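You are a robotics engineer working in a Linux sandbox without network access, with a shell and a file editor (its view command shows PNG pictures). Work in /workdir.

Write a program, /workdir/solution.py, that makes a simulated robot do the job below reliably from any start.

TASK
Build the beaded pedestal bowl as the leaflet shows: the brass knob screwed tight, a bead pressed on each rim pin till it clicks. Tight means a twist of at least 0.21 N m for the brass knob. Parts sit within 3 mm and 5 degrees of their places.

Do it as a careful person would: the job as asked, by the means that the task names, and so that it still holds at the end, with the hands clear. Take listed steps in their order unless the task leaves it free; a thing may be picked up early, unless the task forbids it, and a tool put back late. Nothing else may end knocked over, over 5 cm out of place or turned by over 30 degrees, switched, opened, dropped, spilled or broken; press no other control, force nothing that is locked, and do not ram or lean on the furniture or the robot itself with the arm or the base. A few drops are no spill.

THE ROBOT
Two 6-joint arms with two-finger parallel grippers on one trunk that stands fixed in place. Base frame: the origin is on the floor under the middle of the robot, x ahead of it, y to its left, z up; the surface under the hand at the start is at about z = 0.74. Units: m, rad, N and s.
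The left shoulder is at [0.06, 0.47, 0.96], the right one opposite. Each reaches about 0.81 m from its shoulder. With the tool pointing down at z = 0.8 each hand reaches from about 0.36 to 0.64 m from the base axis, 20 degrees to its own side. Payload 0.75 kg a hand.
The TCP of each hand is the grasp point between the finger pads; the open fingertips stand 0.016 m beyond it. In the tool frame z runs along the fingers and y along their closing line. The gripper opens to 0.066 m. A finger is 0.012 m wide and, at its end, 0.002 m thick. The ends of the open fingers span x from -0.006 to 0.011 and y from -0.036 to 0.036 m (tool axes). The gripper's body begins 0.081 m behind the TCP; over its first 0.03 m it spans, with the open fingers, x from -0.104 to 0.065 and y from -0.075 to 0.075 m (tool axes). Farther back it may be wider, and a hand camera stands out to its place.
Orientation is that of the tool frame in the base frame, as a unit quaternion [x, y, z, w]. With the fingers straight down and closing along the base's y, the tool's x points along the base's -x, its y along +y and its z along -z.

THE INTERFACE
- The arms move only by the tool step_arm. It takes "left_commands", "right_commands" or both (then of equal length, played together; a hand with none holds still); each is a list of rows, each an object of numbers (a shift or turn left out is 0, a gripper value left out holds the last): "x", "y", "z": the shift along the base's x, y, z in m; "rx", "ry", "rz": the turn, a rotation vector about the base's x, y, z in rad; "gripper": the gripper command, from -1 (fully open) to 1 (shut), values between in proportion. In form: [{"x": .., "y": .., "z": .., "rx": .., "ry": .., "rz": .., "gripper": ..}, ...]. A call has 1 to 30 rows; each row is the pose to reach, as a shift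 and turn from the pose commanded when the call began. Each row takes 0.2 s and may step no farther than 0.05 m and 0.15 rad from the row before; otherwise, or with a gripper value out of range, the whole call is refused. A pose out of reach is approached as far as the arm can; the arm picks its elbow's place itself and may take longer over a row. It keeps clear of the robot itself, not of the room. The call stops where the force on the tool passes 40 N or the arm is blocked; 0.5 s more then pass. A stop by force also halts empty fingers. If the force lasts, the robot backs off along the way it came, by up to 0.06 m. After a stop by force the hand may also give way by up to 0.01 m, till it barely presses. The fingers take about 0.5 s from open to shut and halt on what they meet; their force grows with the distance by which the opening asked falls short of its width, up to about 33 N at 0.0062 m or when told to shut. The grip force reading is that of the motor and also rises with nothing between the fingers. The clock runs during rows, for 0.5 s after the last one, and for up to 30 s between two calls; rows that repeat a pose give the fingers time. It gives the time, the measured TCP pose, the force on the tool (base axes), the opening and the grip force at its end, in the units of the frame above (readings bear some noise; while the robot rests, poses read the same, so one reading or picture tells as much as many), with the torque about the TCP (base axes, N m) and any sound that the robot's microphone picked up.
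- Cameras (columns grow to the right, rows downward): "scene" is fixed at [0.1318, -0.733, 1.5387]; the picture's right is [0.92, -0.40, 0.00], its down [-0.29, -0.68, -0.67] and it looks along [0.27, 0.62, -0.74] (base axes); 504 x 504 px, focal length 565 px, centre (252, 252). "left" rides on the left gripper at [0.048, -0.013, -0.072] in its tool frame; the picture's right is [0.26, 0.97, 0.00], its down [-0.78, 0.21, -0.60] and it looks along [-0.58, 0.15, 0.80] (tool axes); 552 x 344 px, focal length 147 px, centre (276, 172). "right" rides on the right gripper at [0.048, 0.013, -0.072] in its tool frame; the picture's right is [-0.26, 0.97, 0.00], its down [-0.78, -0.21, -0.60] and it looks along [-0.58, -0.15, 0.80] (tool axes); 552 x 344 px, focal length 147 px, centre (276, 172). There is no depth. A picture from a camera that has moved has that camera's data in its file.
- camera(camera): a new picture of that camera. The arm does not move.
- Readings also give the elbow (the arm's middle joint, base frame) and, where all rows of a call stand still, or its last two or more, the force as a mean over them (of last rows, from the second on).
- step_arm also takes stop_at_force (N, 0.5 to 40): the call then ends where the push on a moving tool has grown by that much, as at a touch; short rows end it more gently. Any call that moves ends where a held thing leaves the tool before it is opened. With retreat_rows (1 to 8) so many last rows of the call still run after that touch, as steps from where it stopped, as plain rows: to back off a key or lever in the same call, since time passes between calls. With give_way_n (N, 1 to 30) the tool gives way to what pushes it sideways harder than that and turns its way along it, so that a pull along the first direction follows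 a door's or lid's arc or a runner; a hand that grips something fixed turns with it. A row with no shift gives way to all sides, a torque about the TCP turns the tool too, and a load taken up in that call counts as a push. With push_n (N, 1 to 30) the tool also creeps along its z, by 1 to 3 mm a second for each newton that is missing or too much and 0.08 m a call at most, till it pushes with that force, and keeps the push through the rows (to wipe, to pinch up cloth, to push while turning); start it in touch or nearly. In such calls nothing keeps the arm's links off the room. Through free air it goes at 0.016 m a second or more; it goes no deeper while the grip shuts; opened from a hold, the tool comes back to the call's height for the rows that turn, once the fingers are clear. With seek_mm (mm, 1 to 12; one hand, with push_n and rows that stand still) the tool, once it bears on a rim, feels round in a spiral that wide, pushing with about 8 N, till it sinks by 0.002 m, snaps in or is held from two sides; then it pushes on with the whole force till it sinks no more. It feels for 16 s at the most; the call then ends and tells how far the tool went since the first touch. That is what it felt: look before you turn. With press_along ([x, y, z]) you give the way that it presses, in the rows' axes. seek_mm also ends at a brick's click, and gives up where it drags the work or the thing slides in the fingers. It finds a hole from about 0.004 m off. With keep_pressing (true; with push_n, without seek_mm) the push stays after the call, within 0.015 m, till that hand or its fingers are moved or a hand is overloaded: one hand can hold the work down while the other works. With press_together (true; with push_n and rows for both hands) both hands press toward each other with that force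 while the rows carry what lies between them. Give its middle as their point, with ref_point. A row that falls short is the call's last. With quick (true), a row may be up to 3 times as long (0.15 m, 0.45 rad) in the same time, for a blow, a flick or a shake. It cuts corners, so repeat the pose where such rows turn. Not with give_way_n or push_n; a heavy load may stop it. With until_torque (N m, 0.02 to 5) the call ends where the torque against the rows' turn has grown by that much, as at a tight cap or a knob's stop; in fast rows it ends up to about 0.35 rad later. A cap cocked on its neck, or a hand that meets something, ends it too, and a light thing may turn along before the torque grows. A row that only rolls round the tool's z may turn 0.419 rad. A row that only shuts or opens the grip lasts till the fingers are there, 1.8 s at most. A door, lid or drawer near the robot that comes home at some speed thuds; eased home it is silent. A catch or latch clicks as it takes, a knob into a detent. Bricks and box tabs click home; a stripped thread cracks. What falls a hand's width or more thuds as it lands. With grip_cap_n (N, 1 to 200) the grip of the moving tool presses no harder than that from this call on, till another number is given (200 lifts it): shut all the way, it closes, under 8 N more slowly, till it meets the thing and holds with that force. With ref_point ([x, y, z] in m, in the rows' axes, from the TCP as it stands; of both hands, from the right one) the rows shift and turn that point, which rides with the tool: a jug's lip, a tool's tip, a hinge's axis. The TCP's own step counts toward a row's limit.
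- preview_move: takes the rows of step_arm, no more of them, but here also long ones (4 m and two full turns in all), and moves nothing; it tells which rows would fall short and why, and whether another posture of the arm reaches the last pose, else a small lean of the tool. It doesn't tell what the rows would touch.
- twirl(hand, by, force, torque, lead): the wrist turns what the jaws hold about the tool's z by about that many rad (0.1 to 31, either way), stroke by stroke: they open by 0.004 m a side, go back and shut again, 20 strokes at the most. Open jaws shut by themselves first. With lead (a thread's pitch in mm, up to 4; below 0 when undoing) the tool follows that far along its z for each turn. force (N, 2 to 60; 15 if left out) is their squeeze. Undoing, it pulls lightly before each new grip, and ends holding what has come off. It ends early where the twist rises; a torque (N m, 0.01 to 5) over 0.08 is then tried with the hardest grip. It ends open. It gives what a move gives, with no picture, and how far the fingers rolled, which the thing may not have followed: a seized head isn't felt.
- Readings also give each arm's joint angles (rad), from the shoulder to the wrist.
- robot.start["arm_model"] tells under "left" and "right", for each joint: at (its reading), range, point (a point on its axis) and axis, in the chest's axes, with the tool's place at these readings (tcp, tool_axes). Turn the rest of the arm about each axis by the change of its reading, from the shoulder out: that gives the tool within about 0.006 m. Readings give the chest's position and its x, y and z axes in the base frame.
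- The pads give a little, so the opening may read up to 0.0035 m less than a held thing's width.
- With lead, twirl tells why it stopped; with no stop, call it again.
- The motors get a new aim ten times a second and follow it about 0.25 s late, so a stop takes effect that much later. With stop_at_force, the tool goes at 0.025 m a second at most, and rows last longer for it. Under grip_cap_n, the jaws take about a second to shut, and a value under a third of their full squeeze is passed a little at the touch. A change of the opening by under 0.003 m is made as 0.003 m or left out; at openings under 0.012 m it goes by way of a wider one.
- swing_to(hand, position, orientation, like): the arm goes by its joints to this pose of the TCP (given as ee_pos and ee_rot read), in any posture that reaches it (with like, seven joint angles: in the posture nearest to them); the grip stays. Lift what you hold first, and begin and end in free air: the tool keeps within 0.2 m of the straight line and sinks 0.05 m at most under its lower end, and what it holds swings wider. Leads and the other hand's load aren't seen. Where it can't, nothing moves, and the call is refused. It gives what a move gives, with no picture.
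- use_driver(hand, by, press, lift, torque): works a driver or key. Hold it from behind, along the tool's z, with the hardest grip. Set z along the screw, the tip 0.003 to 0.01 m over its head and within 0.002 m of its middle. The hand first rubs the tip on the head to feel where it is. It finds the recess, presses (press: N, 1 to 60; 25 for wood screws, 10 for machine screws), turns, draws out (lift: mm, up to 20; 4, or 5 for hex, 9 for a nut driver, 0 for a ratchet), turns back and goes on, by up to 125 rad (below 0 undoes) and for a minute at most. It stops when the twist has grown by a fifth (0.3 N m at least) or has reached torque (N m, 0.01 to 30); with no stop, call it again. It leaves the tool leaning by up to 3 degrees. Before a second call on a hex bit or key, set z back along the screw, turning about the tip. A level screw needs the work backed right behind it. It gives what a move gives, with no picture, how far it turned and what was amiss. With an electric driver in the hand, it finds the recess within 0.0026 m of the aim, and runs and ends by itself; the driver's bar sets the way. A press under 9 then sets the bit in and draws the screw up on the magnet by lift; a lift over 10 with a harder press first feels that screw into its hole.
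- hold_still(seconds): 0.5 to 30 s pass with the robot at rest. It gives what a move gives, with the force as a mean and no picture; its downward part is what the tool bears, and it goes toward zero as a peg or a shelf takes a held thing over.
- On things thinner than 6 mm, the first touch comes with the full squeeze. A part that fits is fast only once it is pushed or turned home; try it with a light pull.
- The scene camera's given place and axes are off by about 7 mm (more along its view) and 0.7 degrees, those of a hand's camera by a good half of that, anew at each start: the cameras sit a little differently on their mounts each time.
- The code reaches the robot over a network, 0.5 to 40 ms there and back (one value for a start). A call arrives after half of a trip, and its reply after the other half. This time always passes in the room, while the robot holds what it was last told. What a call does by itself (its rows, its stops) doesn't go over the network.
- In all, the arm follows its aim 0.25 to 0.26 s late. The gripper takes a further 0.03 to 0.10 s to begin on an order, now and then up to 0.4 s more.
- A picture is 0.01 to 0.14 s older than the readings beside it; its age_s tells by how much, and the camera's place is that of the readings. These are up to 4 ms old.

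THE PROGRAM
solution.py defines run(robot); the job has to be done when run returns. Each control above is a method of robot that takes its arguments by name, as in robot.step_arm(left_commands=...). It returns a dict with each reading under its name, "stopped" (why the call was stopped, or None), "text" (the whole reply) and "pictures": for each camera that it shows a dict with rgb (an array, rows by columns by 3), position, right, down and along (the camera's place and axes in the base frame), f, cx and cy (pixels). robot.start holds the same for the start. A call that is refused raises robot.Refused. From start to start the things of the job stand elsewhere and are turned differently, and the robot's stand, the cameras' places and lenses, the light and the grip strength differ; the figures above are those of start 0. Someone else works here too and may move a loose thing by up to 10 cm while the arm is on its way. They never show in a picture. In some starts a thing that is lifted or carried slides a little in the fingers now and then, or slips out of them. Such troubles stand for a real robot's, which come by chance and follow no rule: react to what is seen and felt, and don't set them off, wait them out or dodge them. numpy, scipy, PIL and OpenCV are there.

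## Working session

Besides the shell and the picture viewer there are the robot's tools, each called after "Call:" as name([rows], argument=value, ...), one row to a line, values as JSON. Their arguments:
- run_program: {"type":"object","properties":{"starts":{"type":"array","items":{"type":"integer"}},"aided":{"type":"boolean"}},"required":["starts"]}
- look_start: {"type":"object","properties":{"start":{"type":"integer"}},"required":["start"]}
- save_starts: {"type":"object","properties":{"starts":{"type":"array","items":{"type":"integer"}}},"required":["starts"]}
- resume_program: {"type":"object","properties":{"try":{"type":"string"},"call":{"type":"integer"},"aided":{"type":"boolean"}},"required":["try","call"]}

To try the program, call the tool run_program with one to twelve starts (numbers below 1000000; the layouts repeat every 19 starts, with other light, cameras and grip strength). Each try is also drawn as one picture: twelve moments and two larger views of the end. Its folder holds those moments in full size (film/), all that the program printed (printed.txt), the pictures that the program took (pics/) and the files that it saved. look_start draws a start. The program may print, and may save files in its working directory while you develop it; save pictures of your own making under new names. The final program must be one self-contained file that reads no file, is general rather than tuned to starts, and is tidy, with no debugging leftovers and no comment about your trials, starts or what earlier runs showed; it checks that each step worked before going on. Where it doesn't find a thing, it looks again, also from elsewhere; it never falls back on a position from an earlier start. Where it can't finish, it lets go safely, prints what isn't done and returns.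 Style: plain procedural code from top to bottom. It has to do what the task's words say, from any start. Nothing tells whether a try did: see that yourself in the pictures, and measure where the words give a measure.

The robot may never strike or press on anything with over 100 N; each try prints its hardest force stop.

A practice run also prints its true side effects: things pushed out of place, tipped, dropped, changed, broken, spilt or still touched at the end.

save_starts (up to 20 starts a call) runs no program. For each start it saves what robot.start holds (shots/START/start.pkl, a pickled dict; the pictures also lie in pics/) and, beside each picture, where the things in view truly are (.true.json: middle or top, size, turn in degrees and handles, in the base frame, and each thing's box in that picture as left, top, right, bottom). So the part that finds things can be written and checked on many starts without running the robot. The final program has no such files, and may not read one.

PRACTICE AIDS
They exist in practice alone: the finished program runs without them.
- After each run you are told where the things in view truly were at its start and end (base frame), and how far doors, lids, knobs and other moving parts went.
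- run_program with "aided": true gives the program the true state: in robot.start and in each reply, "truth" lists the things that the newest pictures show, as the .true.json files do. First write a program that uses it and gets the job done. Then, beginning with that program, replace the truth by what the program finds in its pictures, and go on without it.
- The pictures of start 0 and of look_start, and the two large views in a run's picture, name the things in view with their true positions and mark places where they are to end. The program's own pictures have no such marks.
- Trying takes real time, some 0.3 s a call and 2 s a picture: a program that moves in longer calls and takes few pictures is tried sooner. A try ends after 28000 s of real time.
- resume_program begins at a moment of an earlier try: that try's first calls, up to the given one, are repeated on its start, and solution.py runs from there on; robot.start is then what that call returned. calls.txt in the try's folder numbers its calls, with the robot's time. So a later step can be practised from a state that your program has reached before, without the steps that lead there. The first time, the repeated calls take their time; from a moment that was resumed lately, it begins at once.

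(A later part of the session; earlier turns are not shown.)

```bash
cd /workdir; cat dev/p2_*.py
```

```text
# ---------------------------------------------------------------- seeing the parts

def revolve(profile, n=96):
    a = np.arange(n) * 2 * np.pi / n
    return np.concatenate([np.c_[r * np.cos(a), r * np.sin(a), np.full(n, z)] for r, z in profile])


def ball_profile(r, half_axis, half_height):
    z = half_axis * np.sin(np.linspace(-1, 1, 21) * np.arcsin(half_height / half_axis))
    return np.c_[r * np.sqrt(1 - (z / half_axis) ** 2), z + half_height]


def shape(name, profile, blobs, solids, rings=(), tilts=(0,), **more):
    """A turned part; its frame is in the middle of its underside.

    profile: (radius, height) of its hull; blobs: ellipsoids (radius, half height, height) like its outline;
    solids: tubes (inner and outer radius, from, to) that contain it; tilts: the ways that it may lie, in degrees;
    rings: further edges (radius, height, facing up or down, darker inside).
    hold: the height where it is gripped; pad: where that lies in the tool's frame; width: the jaws' reading;
    pitches: leans of the tool for a grip; hole: the height of its hole's mouth; seat: its height in the bowl.
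    """
    profile = np.array(profile, float)
    bulk = revolve([(r, z) for _, r, low, high in solids for z in (low, high)], 24)
    return SimpleNamespace(name=name, skin=revolve(profile), blobs=blobs, solids=solids, bulk=bulk, rings=rings, tilts=tilts,
                           radius=profile[:, 0].max(), height=profile[:, 1].max(), **more)


RACK = shape('rack', [(0.008, 0.01)], [], [(0.0, 0.009, 0.0, 0.01)], hold=0.0)
PLINTH = shape('plinth', [(0.06, 0.001), (0.06, 0.0175)], [(0.06, 0.001, 0.0175), (0.06, 0.001, 0.001)],
               [(0.0, 0.06, 0.0, 0.018), (0.0, 0.004, 0.018, 0.111)], hold=0.009, seat=0.0)
FOOT = shape('foot', [(0.049, 0.0), (0.049, 0.002), (0.022, 0.052)], [(0.049, 0.001, 0.001), (0.022, 0.001, 0.052)],
             [(0.0, 0.049, 0.0, 0.008), (0.0, 0.042, 0.0, 0.017), (0.0, 0.033, 0.0, 0.028), (0.0, 0.026, 0.0, 0.052)],
             [(0.0037, 0.052, 1, False)],
             hold=0.045, pad=(0.002, 0.0, 0.011), width=0.045, pitches=(0, 15, -15, 30, -30), hole=0.049, seat=0.018)
COLLAR = shape('collar', ball_profile(0.02, 0.0135, 0.013), [(0.02, 0.0135, 0.013)], [(0.0, 0.02, 0.0, 0.026)],
               [(0.0037, 0.0255, 1, True)],
               hold=0.013, pad=(0.002, 0.0, 0.008), width=0.0378, pitches=(0, 15, -15, 30, -30), hole=0.0, seat=0.07)
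DISH = shape('dish', [(0.0851, 0.0518), (0.0848, 0.0564)], [(0.085, 0.002, 0.054), (0.0735, 0.001, 0.056)],
             [(0.0, 0.052, 0.0, 0.005), (0.036, 0.052, 0.005, 0.015), (0.048, 0.068, 0.015, 0.035), (0.062, 0.078, 0.035, 0.05),
              (0.069, 0.086, 0.05, 0.072)],
             [(0.0735, 0.0558, 1, False), (0.0035, 0.0042, 1, False)], hold=0.055, width=0.0066, hole=0.0, seat=0.0955)
KNOB = shape('knob', [(0.014, 0.0), (0.014, 0.015), (0.012, 0.0175), (0.007, 0.0195), (0.001, 0.02)], [(0.0145, 0.0145, 0.009)],
             [(0.0, 0.014, 0.0, 0.02)], [(0.0033, 0.0, -1, True)], (0, 90, 180),
             hold=0.011, pad=(0.002, 0.0, 0.01), width=0.0268, pitches=(0,), hole=0.0, seat=0.1)
BEAD = shape('bead', ball_profile(0.011, 0.011, 0.01), [(0.011, 0.011, 0.01)], [(0.0, 0.011, 0.0, 0.02)],
             [(0.0027, 0.019, 1, True), (0.0027, 0.001, -1, True)], (0, 30, 60, 90),
             hold=0.01, pad=(0.003, 0.0, 0.0097), width=0.0205, pitches=(-18, 18, -30, 30))
TABLE, ROD_TOP, DISH_FLOOR = -0.006, 0.111, 0.005
PIN_RING, PIN_FOOT, PIN_TOP, PIN_RADIUS, BEAD_SEAT = 0.079, 0.056, 0.071, 0.0022, 0.057
PIN_ANGLES = np.arange(12) * np.pi / 6
FINGER = np.array([(x, y, z) for z, x0, x1, y1 in ((0.017, -0.003, 0.009, 0.003), (-0.03, -0.012, 0.021, 0.026),
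                                                    (-0.05, -0.016, 0.028, 0.042), (-0.066, -0.03, 0.03, 0.042),
                                                    (-0.08, -0.06, 0.025, 0.042))
                   for x in (x0, x1) for y in (0.0, y1)])


def project(view, points):
    q = (points - view.c) @ view.R
    return view.f * q[..., :2] / np.maximum(q[..., 2:], 1e-4) + [view.cx, view.cy]


def sample(image, uv):
    uv = np.clip(uv - 0.5, -50, 5000).astype(np.float32)
    return cv2.remap(image, uv[..., 0], uv[..., 1], cv2.INTER_LINEAR)


def blot(mask, view, points, margin):
    hull = cv2.convexHull(np.clip(project(view, points), -3000, 3000).astype(np.float32)).round().astype(np.int32)
    cv2.fillConvexPoly(mask, hull, 0)
    cv2.polylines(mask, [hull], True, 0, 2 * margin + 1)


def prepare(view):
    """Add the picture as numbers, and where it is clear of the fingers."""
    view.image = view.rgb.astype(np.float32)
    view.clear = np.zeros(view.rgb.shape[:2], np.float32)
    view.clear[2:-2, 2:-2] = 1
    for side in (-1, 1):
        blot(view.clear, view, view.tool[0] + ((FINGER + [0, view.width / 2, 0]) * [1, side, 1]) @ view.tool[1].T, 1)
    return view


def outline(view, part, p, R):
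    """Points on the part's silhouette and rings, their outward normals in the picture, and their kind."""
    skin = p + part.skin @ R.T
    uv = project(view, skin)
    a = np.arange(0, 2 * np.pi, np.pi / (108 if part is DISH else 36))
    normal = np.c_[np.cos(a), np.sin(a)]
    index = (uv @ normal.T).argmax(0)
    keep = np.unique(index, return_index=True)[1]
    points, normals, kinds = [skin[index[keep]]], [normal[keep]], [np.zeros(len(keep), int)]
    for r, z, facing, dark in part.rings:
        sight = view.c - p - z * R[:, 2]
        if facing * sight @ R[:, 2] < 0.35 * length(sight):
            continue
        ring = p + revolve([(r, z)], 60 if r > 0.01 else 16) @ R.T
        uv = project(view, ring)
        along = np.roll(uv, 1, 0) - np.roll(uv, -1, 0)
        n = np.c_[along[:, 1], -along[:, 0]] / np.maximum(np.hypot(*along.T), 1e-6)[:, None]
        points.append(ring)
        normals.append(n * np.sign(((uv - uv.mean(0)) * n).sum()))
        kinds.append(np.full(len(ring), 2 if dark else 1))
    return np.concatenate(points), np.concatenate(normals), np.concatenate(kinds)


def peak(score):
    """Place (in samples, between them) and height of each row's maximum."""
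    k = np.clip(score.argmax(1), 1, score.shape[1] - 2)
    a, b, c = (score[np.arange(len(k)), k + i] for i in (-1, 0, 1))
    return k + np.clip(0.5 * (a - c) / np.minimum(a - 2 * b + c, -1e-6), -1, 1), np.where((b >= a) & (b >= c), b, 0)


def edge_offsets(view, uv, normal, kind, reach):
    """How far along its normal the picture's edge lies from each point, and how plain it is (0 to 1)."""
    t = np.arange(-reach - 1, reach + 1.01, 0.5)
    line = uv[:, None] + t[None, :, None] * normal[:, None]
    side = np.c_[-normal[:, 1], normal[:, 0]][:, None] * 0.6
    colour = (sample(view.image, line - side) + sample(view.image, line + side)) / 2
    rise = colour[:, 4:] - colour[:, :-4]
    bright = rise.mean(2)
    strength = abs(bright) + 1.5 * np.linalg.norm(rise - bright[..., None], axis=2)
    strength = np.where(kind[:, None] == 2, np.maximum(bright, 0), strength)
    place, height = peak(strength * (1 - 0.3 * (t[2:-2] / reach) ** 2))
    offset = t[2] + 0.5 * place
    seen = sample(view.clear, uv[:, None] + (offset[:, None] + [-1.5, 1.5])[..., None] * normal[:, None]).min(1) > 0.99
    return offset, np.clip((height - 5) / 20, 0, 1), seen


def pin_points(p, R, z):
    return p + np.c_[PIN_RING * np.cos(PIN_ANGLES), PIN_RING * np.sin(PIN_ANGLES), np.full(12, z)] @ R.T


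def pin_offsets(view, p, R, reach):
    """The same for the sides of the pins, as yellow stripes on the dark dish."""
    base, top = pin_points(p, R, PIN_FOOT), pin_points(p, R, PIN_TOP)
    out = []
    for k in range(12):
        a, b = project(view, np.array([base[k], top[k]]))
        if (base[k] - view.c) @ view.R[:, 2] < 0.02:
            continue
        middle = (base[k] + top[k]) / 2
        n = np.array([b[1] - a[1], a[0] - b[0]]) / max(length(b - a), 1e-6)
        across = np.cross(R[:, 2], middle - view.c)
        half = abs((project(view, middle + PIN_RADIUS * across / max(length(across), 1e-9)) - project(view, middle)) @ n)
        t = np.arange(-reach, reach + 0.01, 0.5)
        for share in (0.15, 0.5, 0.85):
            point = base[k] + share * (top[k] - base[k])
            line = project(view, point) + (t[None] + (half * np.array([-0.6, 0, 0.6, -1, 1]) + [0, 0, 0, -2, 2])[:, None])[..., None] * n
            colour = sample(view.image, line)
            yellow = (colour[..., 0] + colour[..., 1] - 2 * colour[..., 2]) / (colour.sum(2) + 60)
            place, height = peak((yellow[:3].mean(0) - yellow[3:].max(0))[None])
            seen = sample(view.clear, line).min() > 0.99
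            out.append((point, n, t[0] + 0.5 * place[0], np.clip((height[0] - 0.04) / 0.12, 0, 1), seen, 3))
    return [[np.array(column) for column in zip(*out)]] if out else []


def without(view, parts):
    """The view with these (part, p, R) blotted out."""
    view = SimpleNamespace(**{**vars(view), 'clear': view.clear.copy()})
    for part, p, R in parts:
        blot(view.clear, view, p + part.bulk @ R.T, 2)
    return view


def features(view, part, p, R, reach, beads=()):
    """A part's edge points with normal, offset, plainness, whether in sight, and kind (3: pins and the beads on them)."""
    seats = pin_points(p, R, BEAD_SEAT)[list(beads)]
    bare = without(view, [(BEAD, seat, R) for seat in seats]) if beads else view
    points, normal, kind = outline(view, part, p, R)
    found = [[points, normal, *edge_offsets(bare, project(view, points), normal, kind, reach), kind]]
    if part is DISH:
        found += pin_offsets(bare, p, R, reach)
    for seat in seats:
        columns = [column[::3] for column in features(view, BEAD, seat, R, reach)]
        found.append(columns[:5] + [np.full(len(columns[0]), 3)])
    return [np.concatenate(column) for column in zip(*found)]


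def fit_part(views, part, p0, R0, spread, axes=np.eye(3), reaches=(6, 4, 3, 2, 2), beads=()):
    """Fit a part's pose to pictures. spread: how far off its place (3, along the axes) and turn (3) may be."""
    p, R, swell = p0.copy(), R0.copy(), 0.0
    prior = np.diag(1 / np.r_[spread, 0.4] ** 2)
    prior[:3, :3] = axes @ prior[:3, :3] @ axes.T
    for reach in reaches:
        rows, misses, weights, kinds = [], [], [], []
        for view in views:
            found = features(view, part, p, R, reach, beads)
            seen = found[4] & ((found[0] - view.c) @ view.R[:, 2] > 0.02)
            points, normal, offset, quality, _, kind = (column[seen] for column in found)
            q = (points - view.c) @ view.R
            pull = np.c_[normal, -(normal * q[:, :2]).sum(1) / q[:, 2]] * (view.f / q[:, 2:]) @ view.R.T
            rows.append(np.c_[pull, np.cross(points - p, pull), kind == 0])
            misses.append(offset - swell * (kind == 0))
            weights.append(quality)
            kinds.append(kind)
        J, miss, quality, kind = (np.concatenate(column) for column in (rows, misses, weights, kinds))
        step = np.zeros(7)
        for soft in (reach, reach / 2, max(reach / 4, 0.7), max(reach / 4, 0.7)):
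            w = quality / (1 + ((miss - J @ step) / soft) ** 2) ** 2 / 0.7 ** 2
            H = (J * w[:, None]).T @ J + prior
            step = np.linalg.solve(H, J.T @ (w * miss) - prior @ np.r_[gap(p, R, p0, R0), swell])
        p, R, swell = p + step[:3], turn(step[3:6]) @ R, swell + step[6]
    agree = (abs(miss - J @ step) < 0.9) & (quality > 0.25)
    share = [agree[kind == k].mean() if (kind == k).sum() >= 6 else np.nan for k in range(4)]
    return SimpleNamespace(p=p, R=R, swell=swell, outline=share[0], ring=np.fmax(share[1], share[2]), pins=share[3],
                           count=int(agree.sum()), doubt=np.sqrt(np.diag(np.linalg.inv(H))))


def edge_field(view):
    """The picture's edges as vectors of twice their direction, of length up to 1; the grid's lines are left out."""
    if not hasattr(view, 'edges'):
        plain = np.log(cv2.morphologyEx(view.rgb, cv2.MORPH_OPEN, np.ones((3, 3), np.uint8)).astype(np.float32) + 25)
        bright = plain.mean(2, keepdims=True)
        soft = cv2.GaussianBlur(np.concatenate([bright, 2.5 * (plain - bright)], 2), (0, 0), 1.4)
        gx, gy = cv2.Sobel(soft, -1, 1, 0) / 8, cv2.Sobel(soft, -1, 0, 1) / 8
        scale = view.clear / ((gx * gx + gy * gy).sum(2) + 0.02 ** 2)
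        view.edges = np.dstack([(gx * gx - gy * gy).sum(2) * scale, 2 * (gx * gy).sum(2) * scale, view.clear])
    return view.edges


def blob_votes(view, centres, radius, half):
    """For ellipsoids at these places: how well edges follow their outlines, and what share of them is in sight."""
    size = np.float32([radius, radius, half])
    eye = (view.c - centres).astype(np.float32) / size
    far = np.linalg.norm(eye, axis=1, keepdims=True).clip(1.01)
    side = np.cross(UP.astype(np.float32), eye + np.float32(1e-5))
    side /= np.linalg.norm(side, axis=1, keepdims=True)
    rim = np.sqrt(1 - 1 / far ** 2)
    frame = np.stack([side * rim, np.cross(eye / far, side) * rim, eye / far ** 2 - eye], 1) * size @ view.R.astype(np.float32)
    a = np.arange(24) * np.pi / 12
    x, y, z = (frame[..., i] @ np.float32([np.cos(a), np.sin(a), np.ones(24)]) for i in range(3))
    u, v = (np.float32(view.f) * w / np.maximum(z, 1e-3) for w in (x, y))
    du, dv = np.roll(u, 1, 1) - np.roll(u, -1, 1), np.roll(v, 1, 1) - np.roll(v, -1, 1)
    edge = sample(edge_field(view), np.stack([u + np.float32(view.cx), v + np.float32(view.cy)], -1))
    span = du * du + dv * dv + 1e-6
    seen = edge[..., 2] * (z > 0.03) * np.clip(np.sqrt(span) / 4, 0, 1)
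    return ((edge[..., 0] * (dv * dv - du * du) - 2 * edge[..., 1] * du * dv) / span * seen).mean(1), seen.mean(1)


def ground(points):
    """The height of the mat or the table under points."""
    return np.where((abs(points[..., :2]) < MAT_HALF).all(-1), 0.0, TABLE)


def likely_places(views, part, middle, half, lift, most):
    """The places in a rectangle, so far over the ground, where the part's outline shows best in the pictures."""
    step = 0.003
    x, y = (np.arange(m - h, m + h + step, step) for m, h in zip(middle, half))
    places = np.stack(np.meshgrid(x, y, [lift], indexing='ij'), -1).reshape(-1, 3)
    places[:, 2] += ground(places)
    votes, seen = np.zeros(len(places)), np.zeros(len(places))
    for view in views:
        for radius, half_height, height in part.blobs:
            for first in range(0, len(places), 20000):
                rows = slice(first, first + 20000)
                more = blob_votes(view, places[rows] + height * UP, radius, half_height)
                votes[rows], seen[rows] = votes[rows] + more[0], seen[rows] + more[1]
    score, out = votes / (seen + 0.7 * len(part.blobs)), []
    for _ in range(most):
        best = score.argmax()
        out.append((places[best], score[best]))
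        score[np.linalg.norm(places - places[best], axis=1) < max(part.radius, 0.012)] = -1
    return out
```

```bash
cd /workdir; cat dev/p3_*.py dev/p4_*.py
```

```text
# ---------------------------------------------------------------- planning

def lattice(x, y, z, step=0.015):
    return np.stack(np.meshgrid(*(np.linspace(a, b, int((b - a) / step) + 2) for a, b in (x, y, z))), -1).reshape(-1, 3)


HAND = np.concatenate([lattice((-0.022, 0.022), (-0.075, 0.075), (-0.107, -0.081)), lattice((0.03, 0.065), (-0.005, 0.035), (-0.1, -0.068)),
                       lattice((-0.13, -0.04), (-0.038, 0.038), (-0.152, -0.103)), lattice((-0.04, 0.04), (-0.04, 0.04), (-0.24, -0.107), 0.025)])
JAW = np.concatenate([lattice((x - half, x + half), (0.0, thick), (z, z))[::2] for z, x, half, thick in (
    (0.016, 0.003, 0.0055, 0.003), (0.008, 0.003, 0.007, 0.005), (0.0, 0.002, 0.009, 0.009), (-0.01, 0.001, 0.012, 0.013), (-0.02, 0.0, 0.015, 0.018),
    (-0.035, 0.0, 0.021, 0.025), (-0.052, 0.0, 0.027, 0.031), (-0.066, 0.0, 0.025, 0.031))])
FENCE = np.array([(-0.36, -0.5, 0.005), (0.3, 0.45, 1.0)])   # the hand stays in this box over the mat
LIFT = 0.025                                    # a thing is lifted straight up so far
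TURNING_PITCHES = np.radians(np.arange(-35, 46, 10))


def thing(part, p, R=np.eye(3)):
    S.things.append(SimpleNamespace(part=part, p=p, R=R, placed=False))
    return S.things[-1]


def centre(item):
    """The point of its axis where a thing is gripped."""
    return item.p + item.part.hold * item.R[:, 2]


def tilt(part, up):
    """How far a part is from upright, by its axis' upward share. A bead has no top or bottom."""
    return np.arccos(np.clip(abs(up) if part is BEAD else up, -1, 1))


def room_at(points, but=()):
    """How far each point is from the nearest thing."""
    tubes = [(*(centre(t) + (low - t.part.hold) * UP), high - low, inner or -1.0, outer)
             for t in S.things if not any(t is b for b in but) for inner, outer, low, high in t.part.solids]
    if not tubes:
        return np.ones(len(points))
    x, y, z, height, inner, outer = np.array(tubes).T
    px, py, pz = points.T[..., None]
    off = np.hypot(px - x, py - y)
    return np.maximum(np.maximum(off - outer, inner - off), np.maximum(pz - z - height, z - pz)).min(1)


def clearance(poses, width, but=()):
    """The least distance of the hand from the things on the table, and of its body from the fence, over some poses."""
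    hand = np.concatenate([HAND] + [(JAW + [0, width / 2, 0]) * [1, side, 1] for side in (-1, 1)])
    body = np.concatenate([p + HAND @ R.T for p, R in poses])
    return min((body - FENCE[0]).min(), (FENCE[1] - body).min(), *(room_at(p + hand @ R.T, but).min() for p, R in poses))


def strain(p, R):
    """How awkward a pose is for the arm: 0 at ease, 1 and more out of reach."""
    toward = heading(p - WRIST * R[:, 2])
    q = joints_for(true_tool, p, R, np.array([toward, 0.3, 1.5, 0.0, 1.2, wrap(toward - lean_and_yaw(R)[1])]))
    if length(gap(p, R, *true_tool(q)[:2])) > 0.001:
        return 2.0
    return max(0.0, (-0.15 - q[1]) / 0.15, (q[1] - 0.9) / 0.27, (1.0 - q[2]) / 0.65, (q[2] - 2.3) / 0.3, (abs(q[3]) - 0.5) / 0.8,
               (0.7 - q[4]) / 0.45, (q[4] - 1.8) / 0.3, (abs(wrap(q[5])) - 2.6) / 0.35)


def backed(p, R, z):
    """The pose drawn back along the fingers, by 0.15 m at most, and on straight up to a height."""
    back = np.clip((p[2] - z) / R[2, 2], 0.0, 0.15)
    return at_height(p - back * R[:, 2], max(z, p[2])), R


def way_in(p, R):
    """Poses on the way between a pose and the height of travel."""
    return [backed(p, R, z) for z in np.arange(p[2], max(p[2], 0.2) + 0.01, 0.02)]


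def cheapest(choices, width, but=(), least_room=0.002):
    """Of (cost, p, R), the pose that is best by its cost, the arm's ease and the room round the hand; or None."""
    best, least = None, np.inf
    for cost, p, R in sorted(choices, key=lambda choice: choice[0]):
        if cost > least:
            break
        effort = strain(p, R)
        if effort < 1 and cost + effort < least and strain(*way_in(p, R)[-1]) < 1.5:
            room = clearance(way_in(p, R) + way_in(p + LIFT * UP, R), width, but)
            cost += effort + 60 * max(0.015 - room, 0.0)
            if room > least_room and cost < least:
                best, least = (p, R), cost
    return best


def safe_height():
    """Where the TCP passes over everything, with what it holds."""
    top = max([ROD_TOP] + [t.p[2] + t.part.solids[-1][3] for t in S.things if t is not S.carried])
    return top + 0.02 + (max(S.p[2] - held()[0][2], 0.025) if S.carried else 0.016)


def travel(p, R, opening=None):
    """Draw back, cross above everything and come in along the fingers. The jaws change only once the hand is clear."""
    z = safe_height()
    for _ in range(2):
        if S.p[2] < z - 0.01:
            move(*[backed(S.p, S.R, height) for height in np.linspace(S.p[2], z, 1 + int((z - S.p[2]) / 0.055 + 1))[1:]])
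    if not S.exact:
        swing(S.p + 0.01 * UP, S.R)
    down = [backed(p, R, height) for height in np.linspace(z, p[2], int(max(z - p[2], 0.0) / 0.055) + 2)]
    move(*down, gripper=None if opening is None else jaws(opening))


def held():
    """The pose of what the hand holds."""
    return S.p + S.R @ S.held[0], S.R @ S.held[1]


def tool_for(p, R, height=0.0):
    """The tool's pose, near the attitude R, that sets the held part upright with that height of its axis at p."""
    R = turn(least_turn(R @ S.held[1][:, 2], UP)) @ R
    return p - height * UP - R @ S.held[0], R


def opening_for(part):
    return 0.03 if part is DISH else min(part.width + 0.016, OPENING)


def grip_pose(item, R):
    """The TCP's place for a grip with this attitude."""
    if item.part is DISH:
        inward = R[:, 2] - item.R[:, 2] * (R[:, 2] @ item.R[:, 2])
        return centre(item) - 0.0785 * inward / length(inward) + 0.012 * R[:, 2]
    return centre(item) - R @ item.part.pad


def working_grips(item):
    """Attitudes, with their costs, from which the part can go straight on. The dish is taken by its wall, between two pins."""
    part, toward = item.part, heading(item.p)
    if tilt(part, item.R[2, 2]) > 0.4:
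        return []
    if part is DISH:
        choices = [(abs(wrap(side - toward)) + 0.2 * (hand < 0) + 8 * (lean - 0.576), attitude(side - hand * np.pi / 2, 0.0, hand * lean))
                   for side in PIN_ANGLES + np.pi / 12 + yaw_of(item.R) for hand in (1, -1) for lean in (0.576, 0.72)]
    else:
        liked = {'bead': -2.4, 'knob': 2.4}.get(part.name, 0.0)
        choices = [(0.2 * abs(off - liked) + 0.6 * rank, attitude(toward + off, np.radians(pitch)))
                   for rank, pitch in enumerate(part.pitches) for off in np.radians(np.arange(-165, 166, 15))]
    if part in (FOOT, COLLAR, DISH):
        choices = [(cost, R) for cost, R in choices if strain(grip_pose(item, R) - item.p + at_height(S.plinth.p, ROD_TOP + 0.01), R) < 0.9]
    return [(cost, turn(least_turn(UP, item.R[:, 2])) @ R) for cost, R in choices]


def turning_grips(item):
    """Attitudes for moving a small part to a free spot; each costs by how far from upright the part would be there."""
    axis, ups = item.R[:, 2], np.array([attitude(0.0, pitch)[2] for pitch in TURNING_PITCHES])
    choices = [(pitch, attitude(np.arctan2(axis[1], axis[0]) + yaw, pitch)) for yaw in np.arange(24) * np.pi / 12 for pitch in TURNING_PITCHES]
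    return [(4 * tilt(item.part, ups @ R.T @ axis).min() + 0.5 * abs(pitch), R) for pitch, R in choices
            if item.part is BEAD or item.part in (KNOB, COLLAR) and abs(R[:, 1] @ axis) < 0.15]


def plan_grip(item, grips):
    """The best of these attitudes that is within reach and clear of the other things, or None."""
    but = [item] + [t for t in S.things if t.part is RACK and item.p[2] > 0.7 * RACK.height]
    best = cheapest([(cost, grip_pose(item, R), R) for cost, R in grips], opening_for(item.part), but)


def plan_rest():
    """A pose that puts the load down on a free spot of the mat, as near upright as the hand can bring it; or None."""
    part, spots = S.carried.part, lattice((-0.11, 0.11), (-0.3, 0.3), (0.005, 0.005), 0.02)[::2]
    room = np.minimum(*(room_at(spots + z * UP, [S.carried]) for z in (0.0, 0.15))) - part.radius
    merit = np.minimum(room, 0.08) - 0.05 * np.linalg.norm(spots - [-0.07, -0.05, 0.0], axis=1)
    choices = []
    for spot in spots[np.argsort(-merit)[:9:4]]:
        for R in (turn(yaw * UP) @ S.R @ turn([0, by, 0]) for yaw in np.arange(8) * np.pi / 4 for by in np.radians(np.arange(-90, 91, 5))):
            body = (S.held[0] + part.bulk @ S.held[1].T if part is DISH else S.held[0] + part.skin @ S.held[1].T) @ R.T
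            if R[2, 2] < -0.65:
                choices.append((4 * tilt(part, (R @ S.held[1])[2, 2]), at_height(spot - body.mean(0), -body[:, 2].min()), R))
    return cheapest(choices, opening_for(part), [S.carried])


# ---------------------------------------------------------------- finding

def convincing(fit, least=0.6):
    return fit.outline > least and not np.fmax(fit.ring, fit.pins) < 0.5 and fit.count >= 10 and abs(fit.swell) < 0.7


def best_fit(fits):
    return max(fits, key=lambda fit: fit.count)


def yaw_of(R):
    return float(np.arctan2(R[1, 0], R[0, 0]))


def loose(part):
    return [t for t in S.things if t.part is part and not t.placed]


def forget(item):
    """A thing is not where it was thought to be; the search for it will begin there."""
    S.things = [t for t in S.things if t is not item]
    S.lost = item


def take_stock(views):
    """Find the parts as they are laid out: standing on the mat, the beads in rows on their racks."""
    for part in (PLINTH, FOOT, COLLAR, DISH, KNOB, BEAD):
        lift, most = (RACK.height, 12) if part is BEAD else (0.0, 1)
        turns = np.arange(-2, 2) * np.pi / 24 if part is DISH else [0.0]
        spread = [0.004, 0.004, 0.002, 1e-4, 1e-4, 0.05 if part is DISH else 1e-4]
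        fits = [best_fit(fit_part(views, part, p, turn(a * UP), spread) for a in turns)
                for p, score in likely_places(views, part, (0.0, 0.0), MAT_HALF + 0.05, lift, most + 3) if score > 0.25]
        for fit in sorted(filter(convincing, fits), key=lambda fit: -fit.outline):
            if len(loose(part)) < most and all(length((fit.p - t.p)[:2]) > 0.8 * (part.radius + t.part.radius) for t in S.things):
                thing(part, at_height(fit.p, ground(fit.p) + lift), fit.R)
    pegs = [at_height(t.p, 0.0) for t in loose(BEAD)]
    for p in pegs if len(pegs) > 1 else []:
        along = sorted((other - p for other in pegs), key=length)[1]
        for share in (-0.4, -0.13, 0.13, 0.4):
            thing(RACK, p + share * along)


def confirm(item, view):
    """Is the thing where it is thought to be? A loose thing's place is brought up to date."""
    fit = fit_part([view], item.part, item.p, item.R, [0.003, 0.003, 0.0002, 1e-4, 1e-4, 0.02 if item.part is DISH else 1e-4])
    if item.placed or item.R[2, 2] < 0.9:
        fit.ring = np.nan
    there = convincing(fit, 0.55) and not (item.placed and length(fit.p - item.p) > 0.004)
    if there and not item.placed:
        item.p, item.R = at_height(fit.p, item.p[2]), fit.R
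    return there


def views_round(p, distance):
    """Pictures of a place from up to three sides, the fingers about so far from it."""
    taken = []
    for _ in range(3):
        choices = []
        for yaw in heading(p) + np.arange(-5, 6) * np.pi / 6:
            alike = max([np.cos(2 * (yaw - other)) for other in taken], default=0.0)
            for pitch, more in ((0.3, 0.0), (0.3, 0.06), (0.0, 0.06), (0.6, 0.06), (0.1, 0.13), (0.6, 0.13)):
                R = attitude(yaw, pitch)
                tcp = p - (distance + more) * R[:, 2]
                if room_at(np.linspace(p + 0.012 * UP, camera_on(tcp, R)[0], 25)[3:]).min() > 0:
                    choices.append((1.5 * max(alike + 0.5, 0.0) + 10 * more + abs(pitch - 0.3), tcp, R))
        pose = cheapest(choices, OPENING, least_room=0.012)
        if pose is None:
            return
        taken.append(lean_and_yaw(pose[1])[1])
        travel(*pose, OPENING)
        yield look(learn=True)


def fit_any_way(views, part, p):
    """Fit a part near a place on the ground, whichever way it lies there; None where it is not there."""
    fits = []
    for lean in np.radians(part.tilts):
        sides = np.arange(-2, 2) * np.pi / 24 if part is DISH else np.arange(12 if np.sin(lean) > 0.1 else 1) * np.pi / 6
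        for R in (turn(side * UP) @ turn([0, lean, 0]) for side in sides):
            start = at_height(p - part.hold * R[:, 2], p[2] - (part.bulk if part is DISH else part.skin).dot(R[2]).min())
            fits += [fit_part(views, part, start + rise * UP, R, [0.004, 0.004, 0.003, 0.1, 0.1, 0.2]) for rise in (0.0, -0.005, 0.005)]
    return max((fit for fit in fits if convincing(fit, 0.7)), default=None,
               key=lambda fit: fit.outline + 0.2 * np.nan_to_num(np.fmax(fit.ring, fit.pins), nan=0.5))


def is_free(part, p):
    """Could the part stand here without being inside a known thing?"""
    return room_at(p[None] + min(part.hold, 0.012) * UP, [S.dish])[0] > 0.3 * part.radius


def places_round(part, spot):
    """Where the part may be, the likeliest first, by pictures of a spot on the ground or in the dish."""
    if spot[2] > 0:
        views, half, lifts = list(views_round(spot, 0.06)), 0.05, [spot[2]]
    else:
        cover = [(DISH, S.dish.p, S.dish.R)] if S.dish else []
        views, half, lifts = [without(view, cover) for view in views_round(spot, 0.14)], 0.16, [0.0, RACK.height][:1 + (part is BEAD)]
    places = [found for lift in lifts for found in likely_places(views, part, spot[:2], (half, half), lift, 25)]
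    return [p for p, score in sorted(places, key=lambda found: -found[1]) if score > 0.36 and is_free(part, p)]


def search(part):
    """Look for a part round the place where it was lost, then in the dish, then all over the table within reach."""
    near, S.lost = at_height(S.lost.p, 0.0) if S.lost else np.zeros(3), None
    spots = sorted(lattice((-0.07, 0.09), (-0.3, 0.26), (0.0, 0.0), 0.3)[::2], key=lambda spot: length(spot - near))
    bowls = [t.p + DISH_FLOOR * UP for t in S.things if t.part is DISH and part is not FOOT and part is not PLINTH]
    tried = []
    for spot in [near] + bowls + spots:
        for p in [p for p in places_round(part, spot) if all(length(p - other) > 0.01 for other in tried)][:2]:
            tried.append(p)
            views = list(views_round(p + part.hold * UP, 0.03 + part.radius))
            fit = fit_any_way(views, part, p) if views else None
            if fit and is_free(part, fit.p + part.hold * (fit.R[:, 2] - UP)):
                return thing(part, fit.p, fit.R)
    return None


def find(part):
    """A loose part of this kind: one that has just been lost, else the one farthest from the plinth."""
    item = search(part) if S.lost or not loose(part) else None
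    if not loose(part):
        raise Trouble('the %s was not found' % part.name)
    return item or max(loose(part), key=lambda t: length(t.p - S.plinth.p) if S.plinth else 0.0)


def see_held(view):
    """Measure how the part sits in the hand; it may have slid or tipped."""
    part, (p, R) = S.carried.part, held()
    if part is DISH:
        tips = [turn(S.R @ [x, y, 0.0]) for x in (0.0, -0.07, 0.07, -0.14, 0.14) for y in (0.0, -0.05, 0.05)]
        fit = best_fit(fit_part([view], part, S.p + T @ (p - S.p), T @ R, [0.003] * 3 + [0.05] * 3) for T in tips)
    else:
        lean = [0.01 if part is KNOB else 0.04] * 2 + [1e-4]
        fit = fit_part([view], part, p, R, [0.0015, 0.0005, 0.0012] + lean, S.R)
        if length(fit.p - p) > 0.0008 or not convincing(fit, 0.8):
            tips = [turn(a * S.R[:, 1]) for a in ((0.0, -0.3, 0.3) if part is BEAD else (0.0,))]
            fits = [fit_part([view], part, p + part.hold * (R - T @ R)[:, 2] - down * UP, T @ R, [0.002, 0.0005, 0.003] + lean, S.R)
                    for down in (0.0, 0.003, 0.006, 0.01) for T in tips]
            fit = max([fit] + fits, key=lambda fit: fit.count - 15 * abs(fit.swell - 0.08))
    if fit.outline > 0.5 and fit.count >= 15 and abs(fit.swell) < 0.7:
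        S.held = S.R.T @ (fit.p - S.p), S.R.T @ fit.R


def marker():
    """The part by which the bowl's place is measured."""
    return S.dish or S.plinth


def shift_stack(p, R):
    marker().p, marker().R = p, R
    for t in S.things:
        if t.placed:
            t.p = at_height(p, t.p[2])
    for k, bead in S.beads.items():
        bead.p = pin_points(S.dish.p, S.dish.R, BEAD_SEAT)[k]


def past_load(view):
    """The view without what the hand holds and what stands on the marker."""
    p, R = view.tool
    load = [(S.carried.part, p + R @ S.held[0], R @ S.held[1])] if S.carried else []
    return without(view, load + [(t.part, t.p, t.R) for t in S.things if t.placed and t.part is not BEAD and t.p[2] > marker().p[2]])


def see_stack(view):
    """Measure where the bowl stands. False where the view does not show it there."""
    part, p, R, view = marker().part, marker().p, marker().R, past_load(view)
    if part is DISH:
        fits = (fit_part([view], part, p, turn(np.radians(a) * UP) @ R, [0.003, 0.003, 0.0005, 0.003, 0.003, 0.03], beads=S.beads)
                for a in (0, 3, -3, 6, -6, 9, -9, 12, -12))
        fit = next((fit for fit in fits if fit.pins > 0.6 and not fit.outline < 0.5 and fit.count >= 30), None)
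    else:
        fit = fit_part([view], part, p, R, [0.003, 0.003, 0.0001, 1e-4, 1e-4, 1e-4])
        fit = fit if fit.outline > 0.6 and fit.count >= 20 else None
    if fit and (part is DISH or length(fit.p - p) > 0.001):
        shift_stack(at_height(fit.p, part.seat), turn(yaw_of(fit.R) * UP))
    return fit is not None


def vantages(R):
    """Places over the table from which the camera sees the bowl past the fingers and their load, the best first."""
    rim, out = marker().p + marker().part.skin @ marker().R.T, []
    for x, y in np.mgrid[-0.16:0.17:0.04, -0.16:0.17:0.04].reshape(2, -1).T:
        p = at_height(marker().p + [x, y, 0.0], safe_height())
        view = past_load(prepare(view_from(p, R, S.lens.rgb)))
        seen = sample(view.clear, project(view, rim)[None]).mean()
        effort = strain(p, R) if seen > 0.2 else 1.0
        if effort < 0.9:
            out.append((effort - 2 * seen + 4 * np.hypot(x, y) + length(p - S.p), p))
    return [p for _, p in sorted(out, key=lambda choice: choice[0])]


def check_stack(R):
    """Make sure of the bowl's place before a part is brought to it; if it has been moved, find it in the same pictures."""
    views = []
    for attempt in range(6):
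        side = turn((0.0, 0.0, 0.0, 0.6, -0.6, 1.2)[attempt] * UP) @ R
        for p in vantages(side)[attempt % 3 * 2:][:1]:
            travel(p, side)
            view = look(learn=S.carried.part is BEAD)
            see_held(view)
            views.append(past_load(view))
            if see_stack(view):
                return
            p0, R0 = marker().p, marker().R
            for place, _ in likely_places(views[-3:], marker().part, p0[:2], (0.12, 0.12), p0[2], 2):
                shift_stack(place, R0)
                if see_stack(view):
                    return
            shift_stack(p0, R0)
    raise Trouble('the bowl is not where it was')
```

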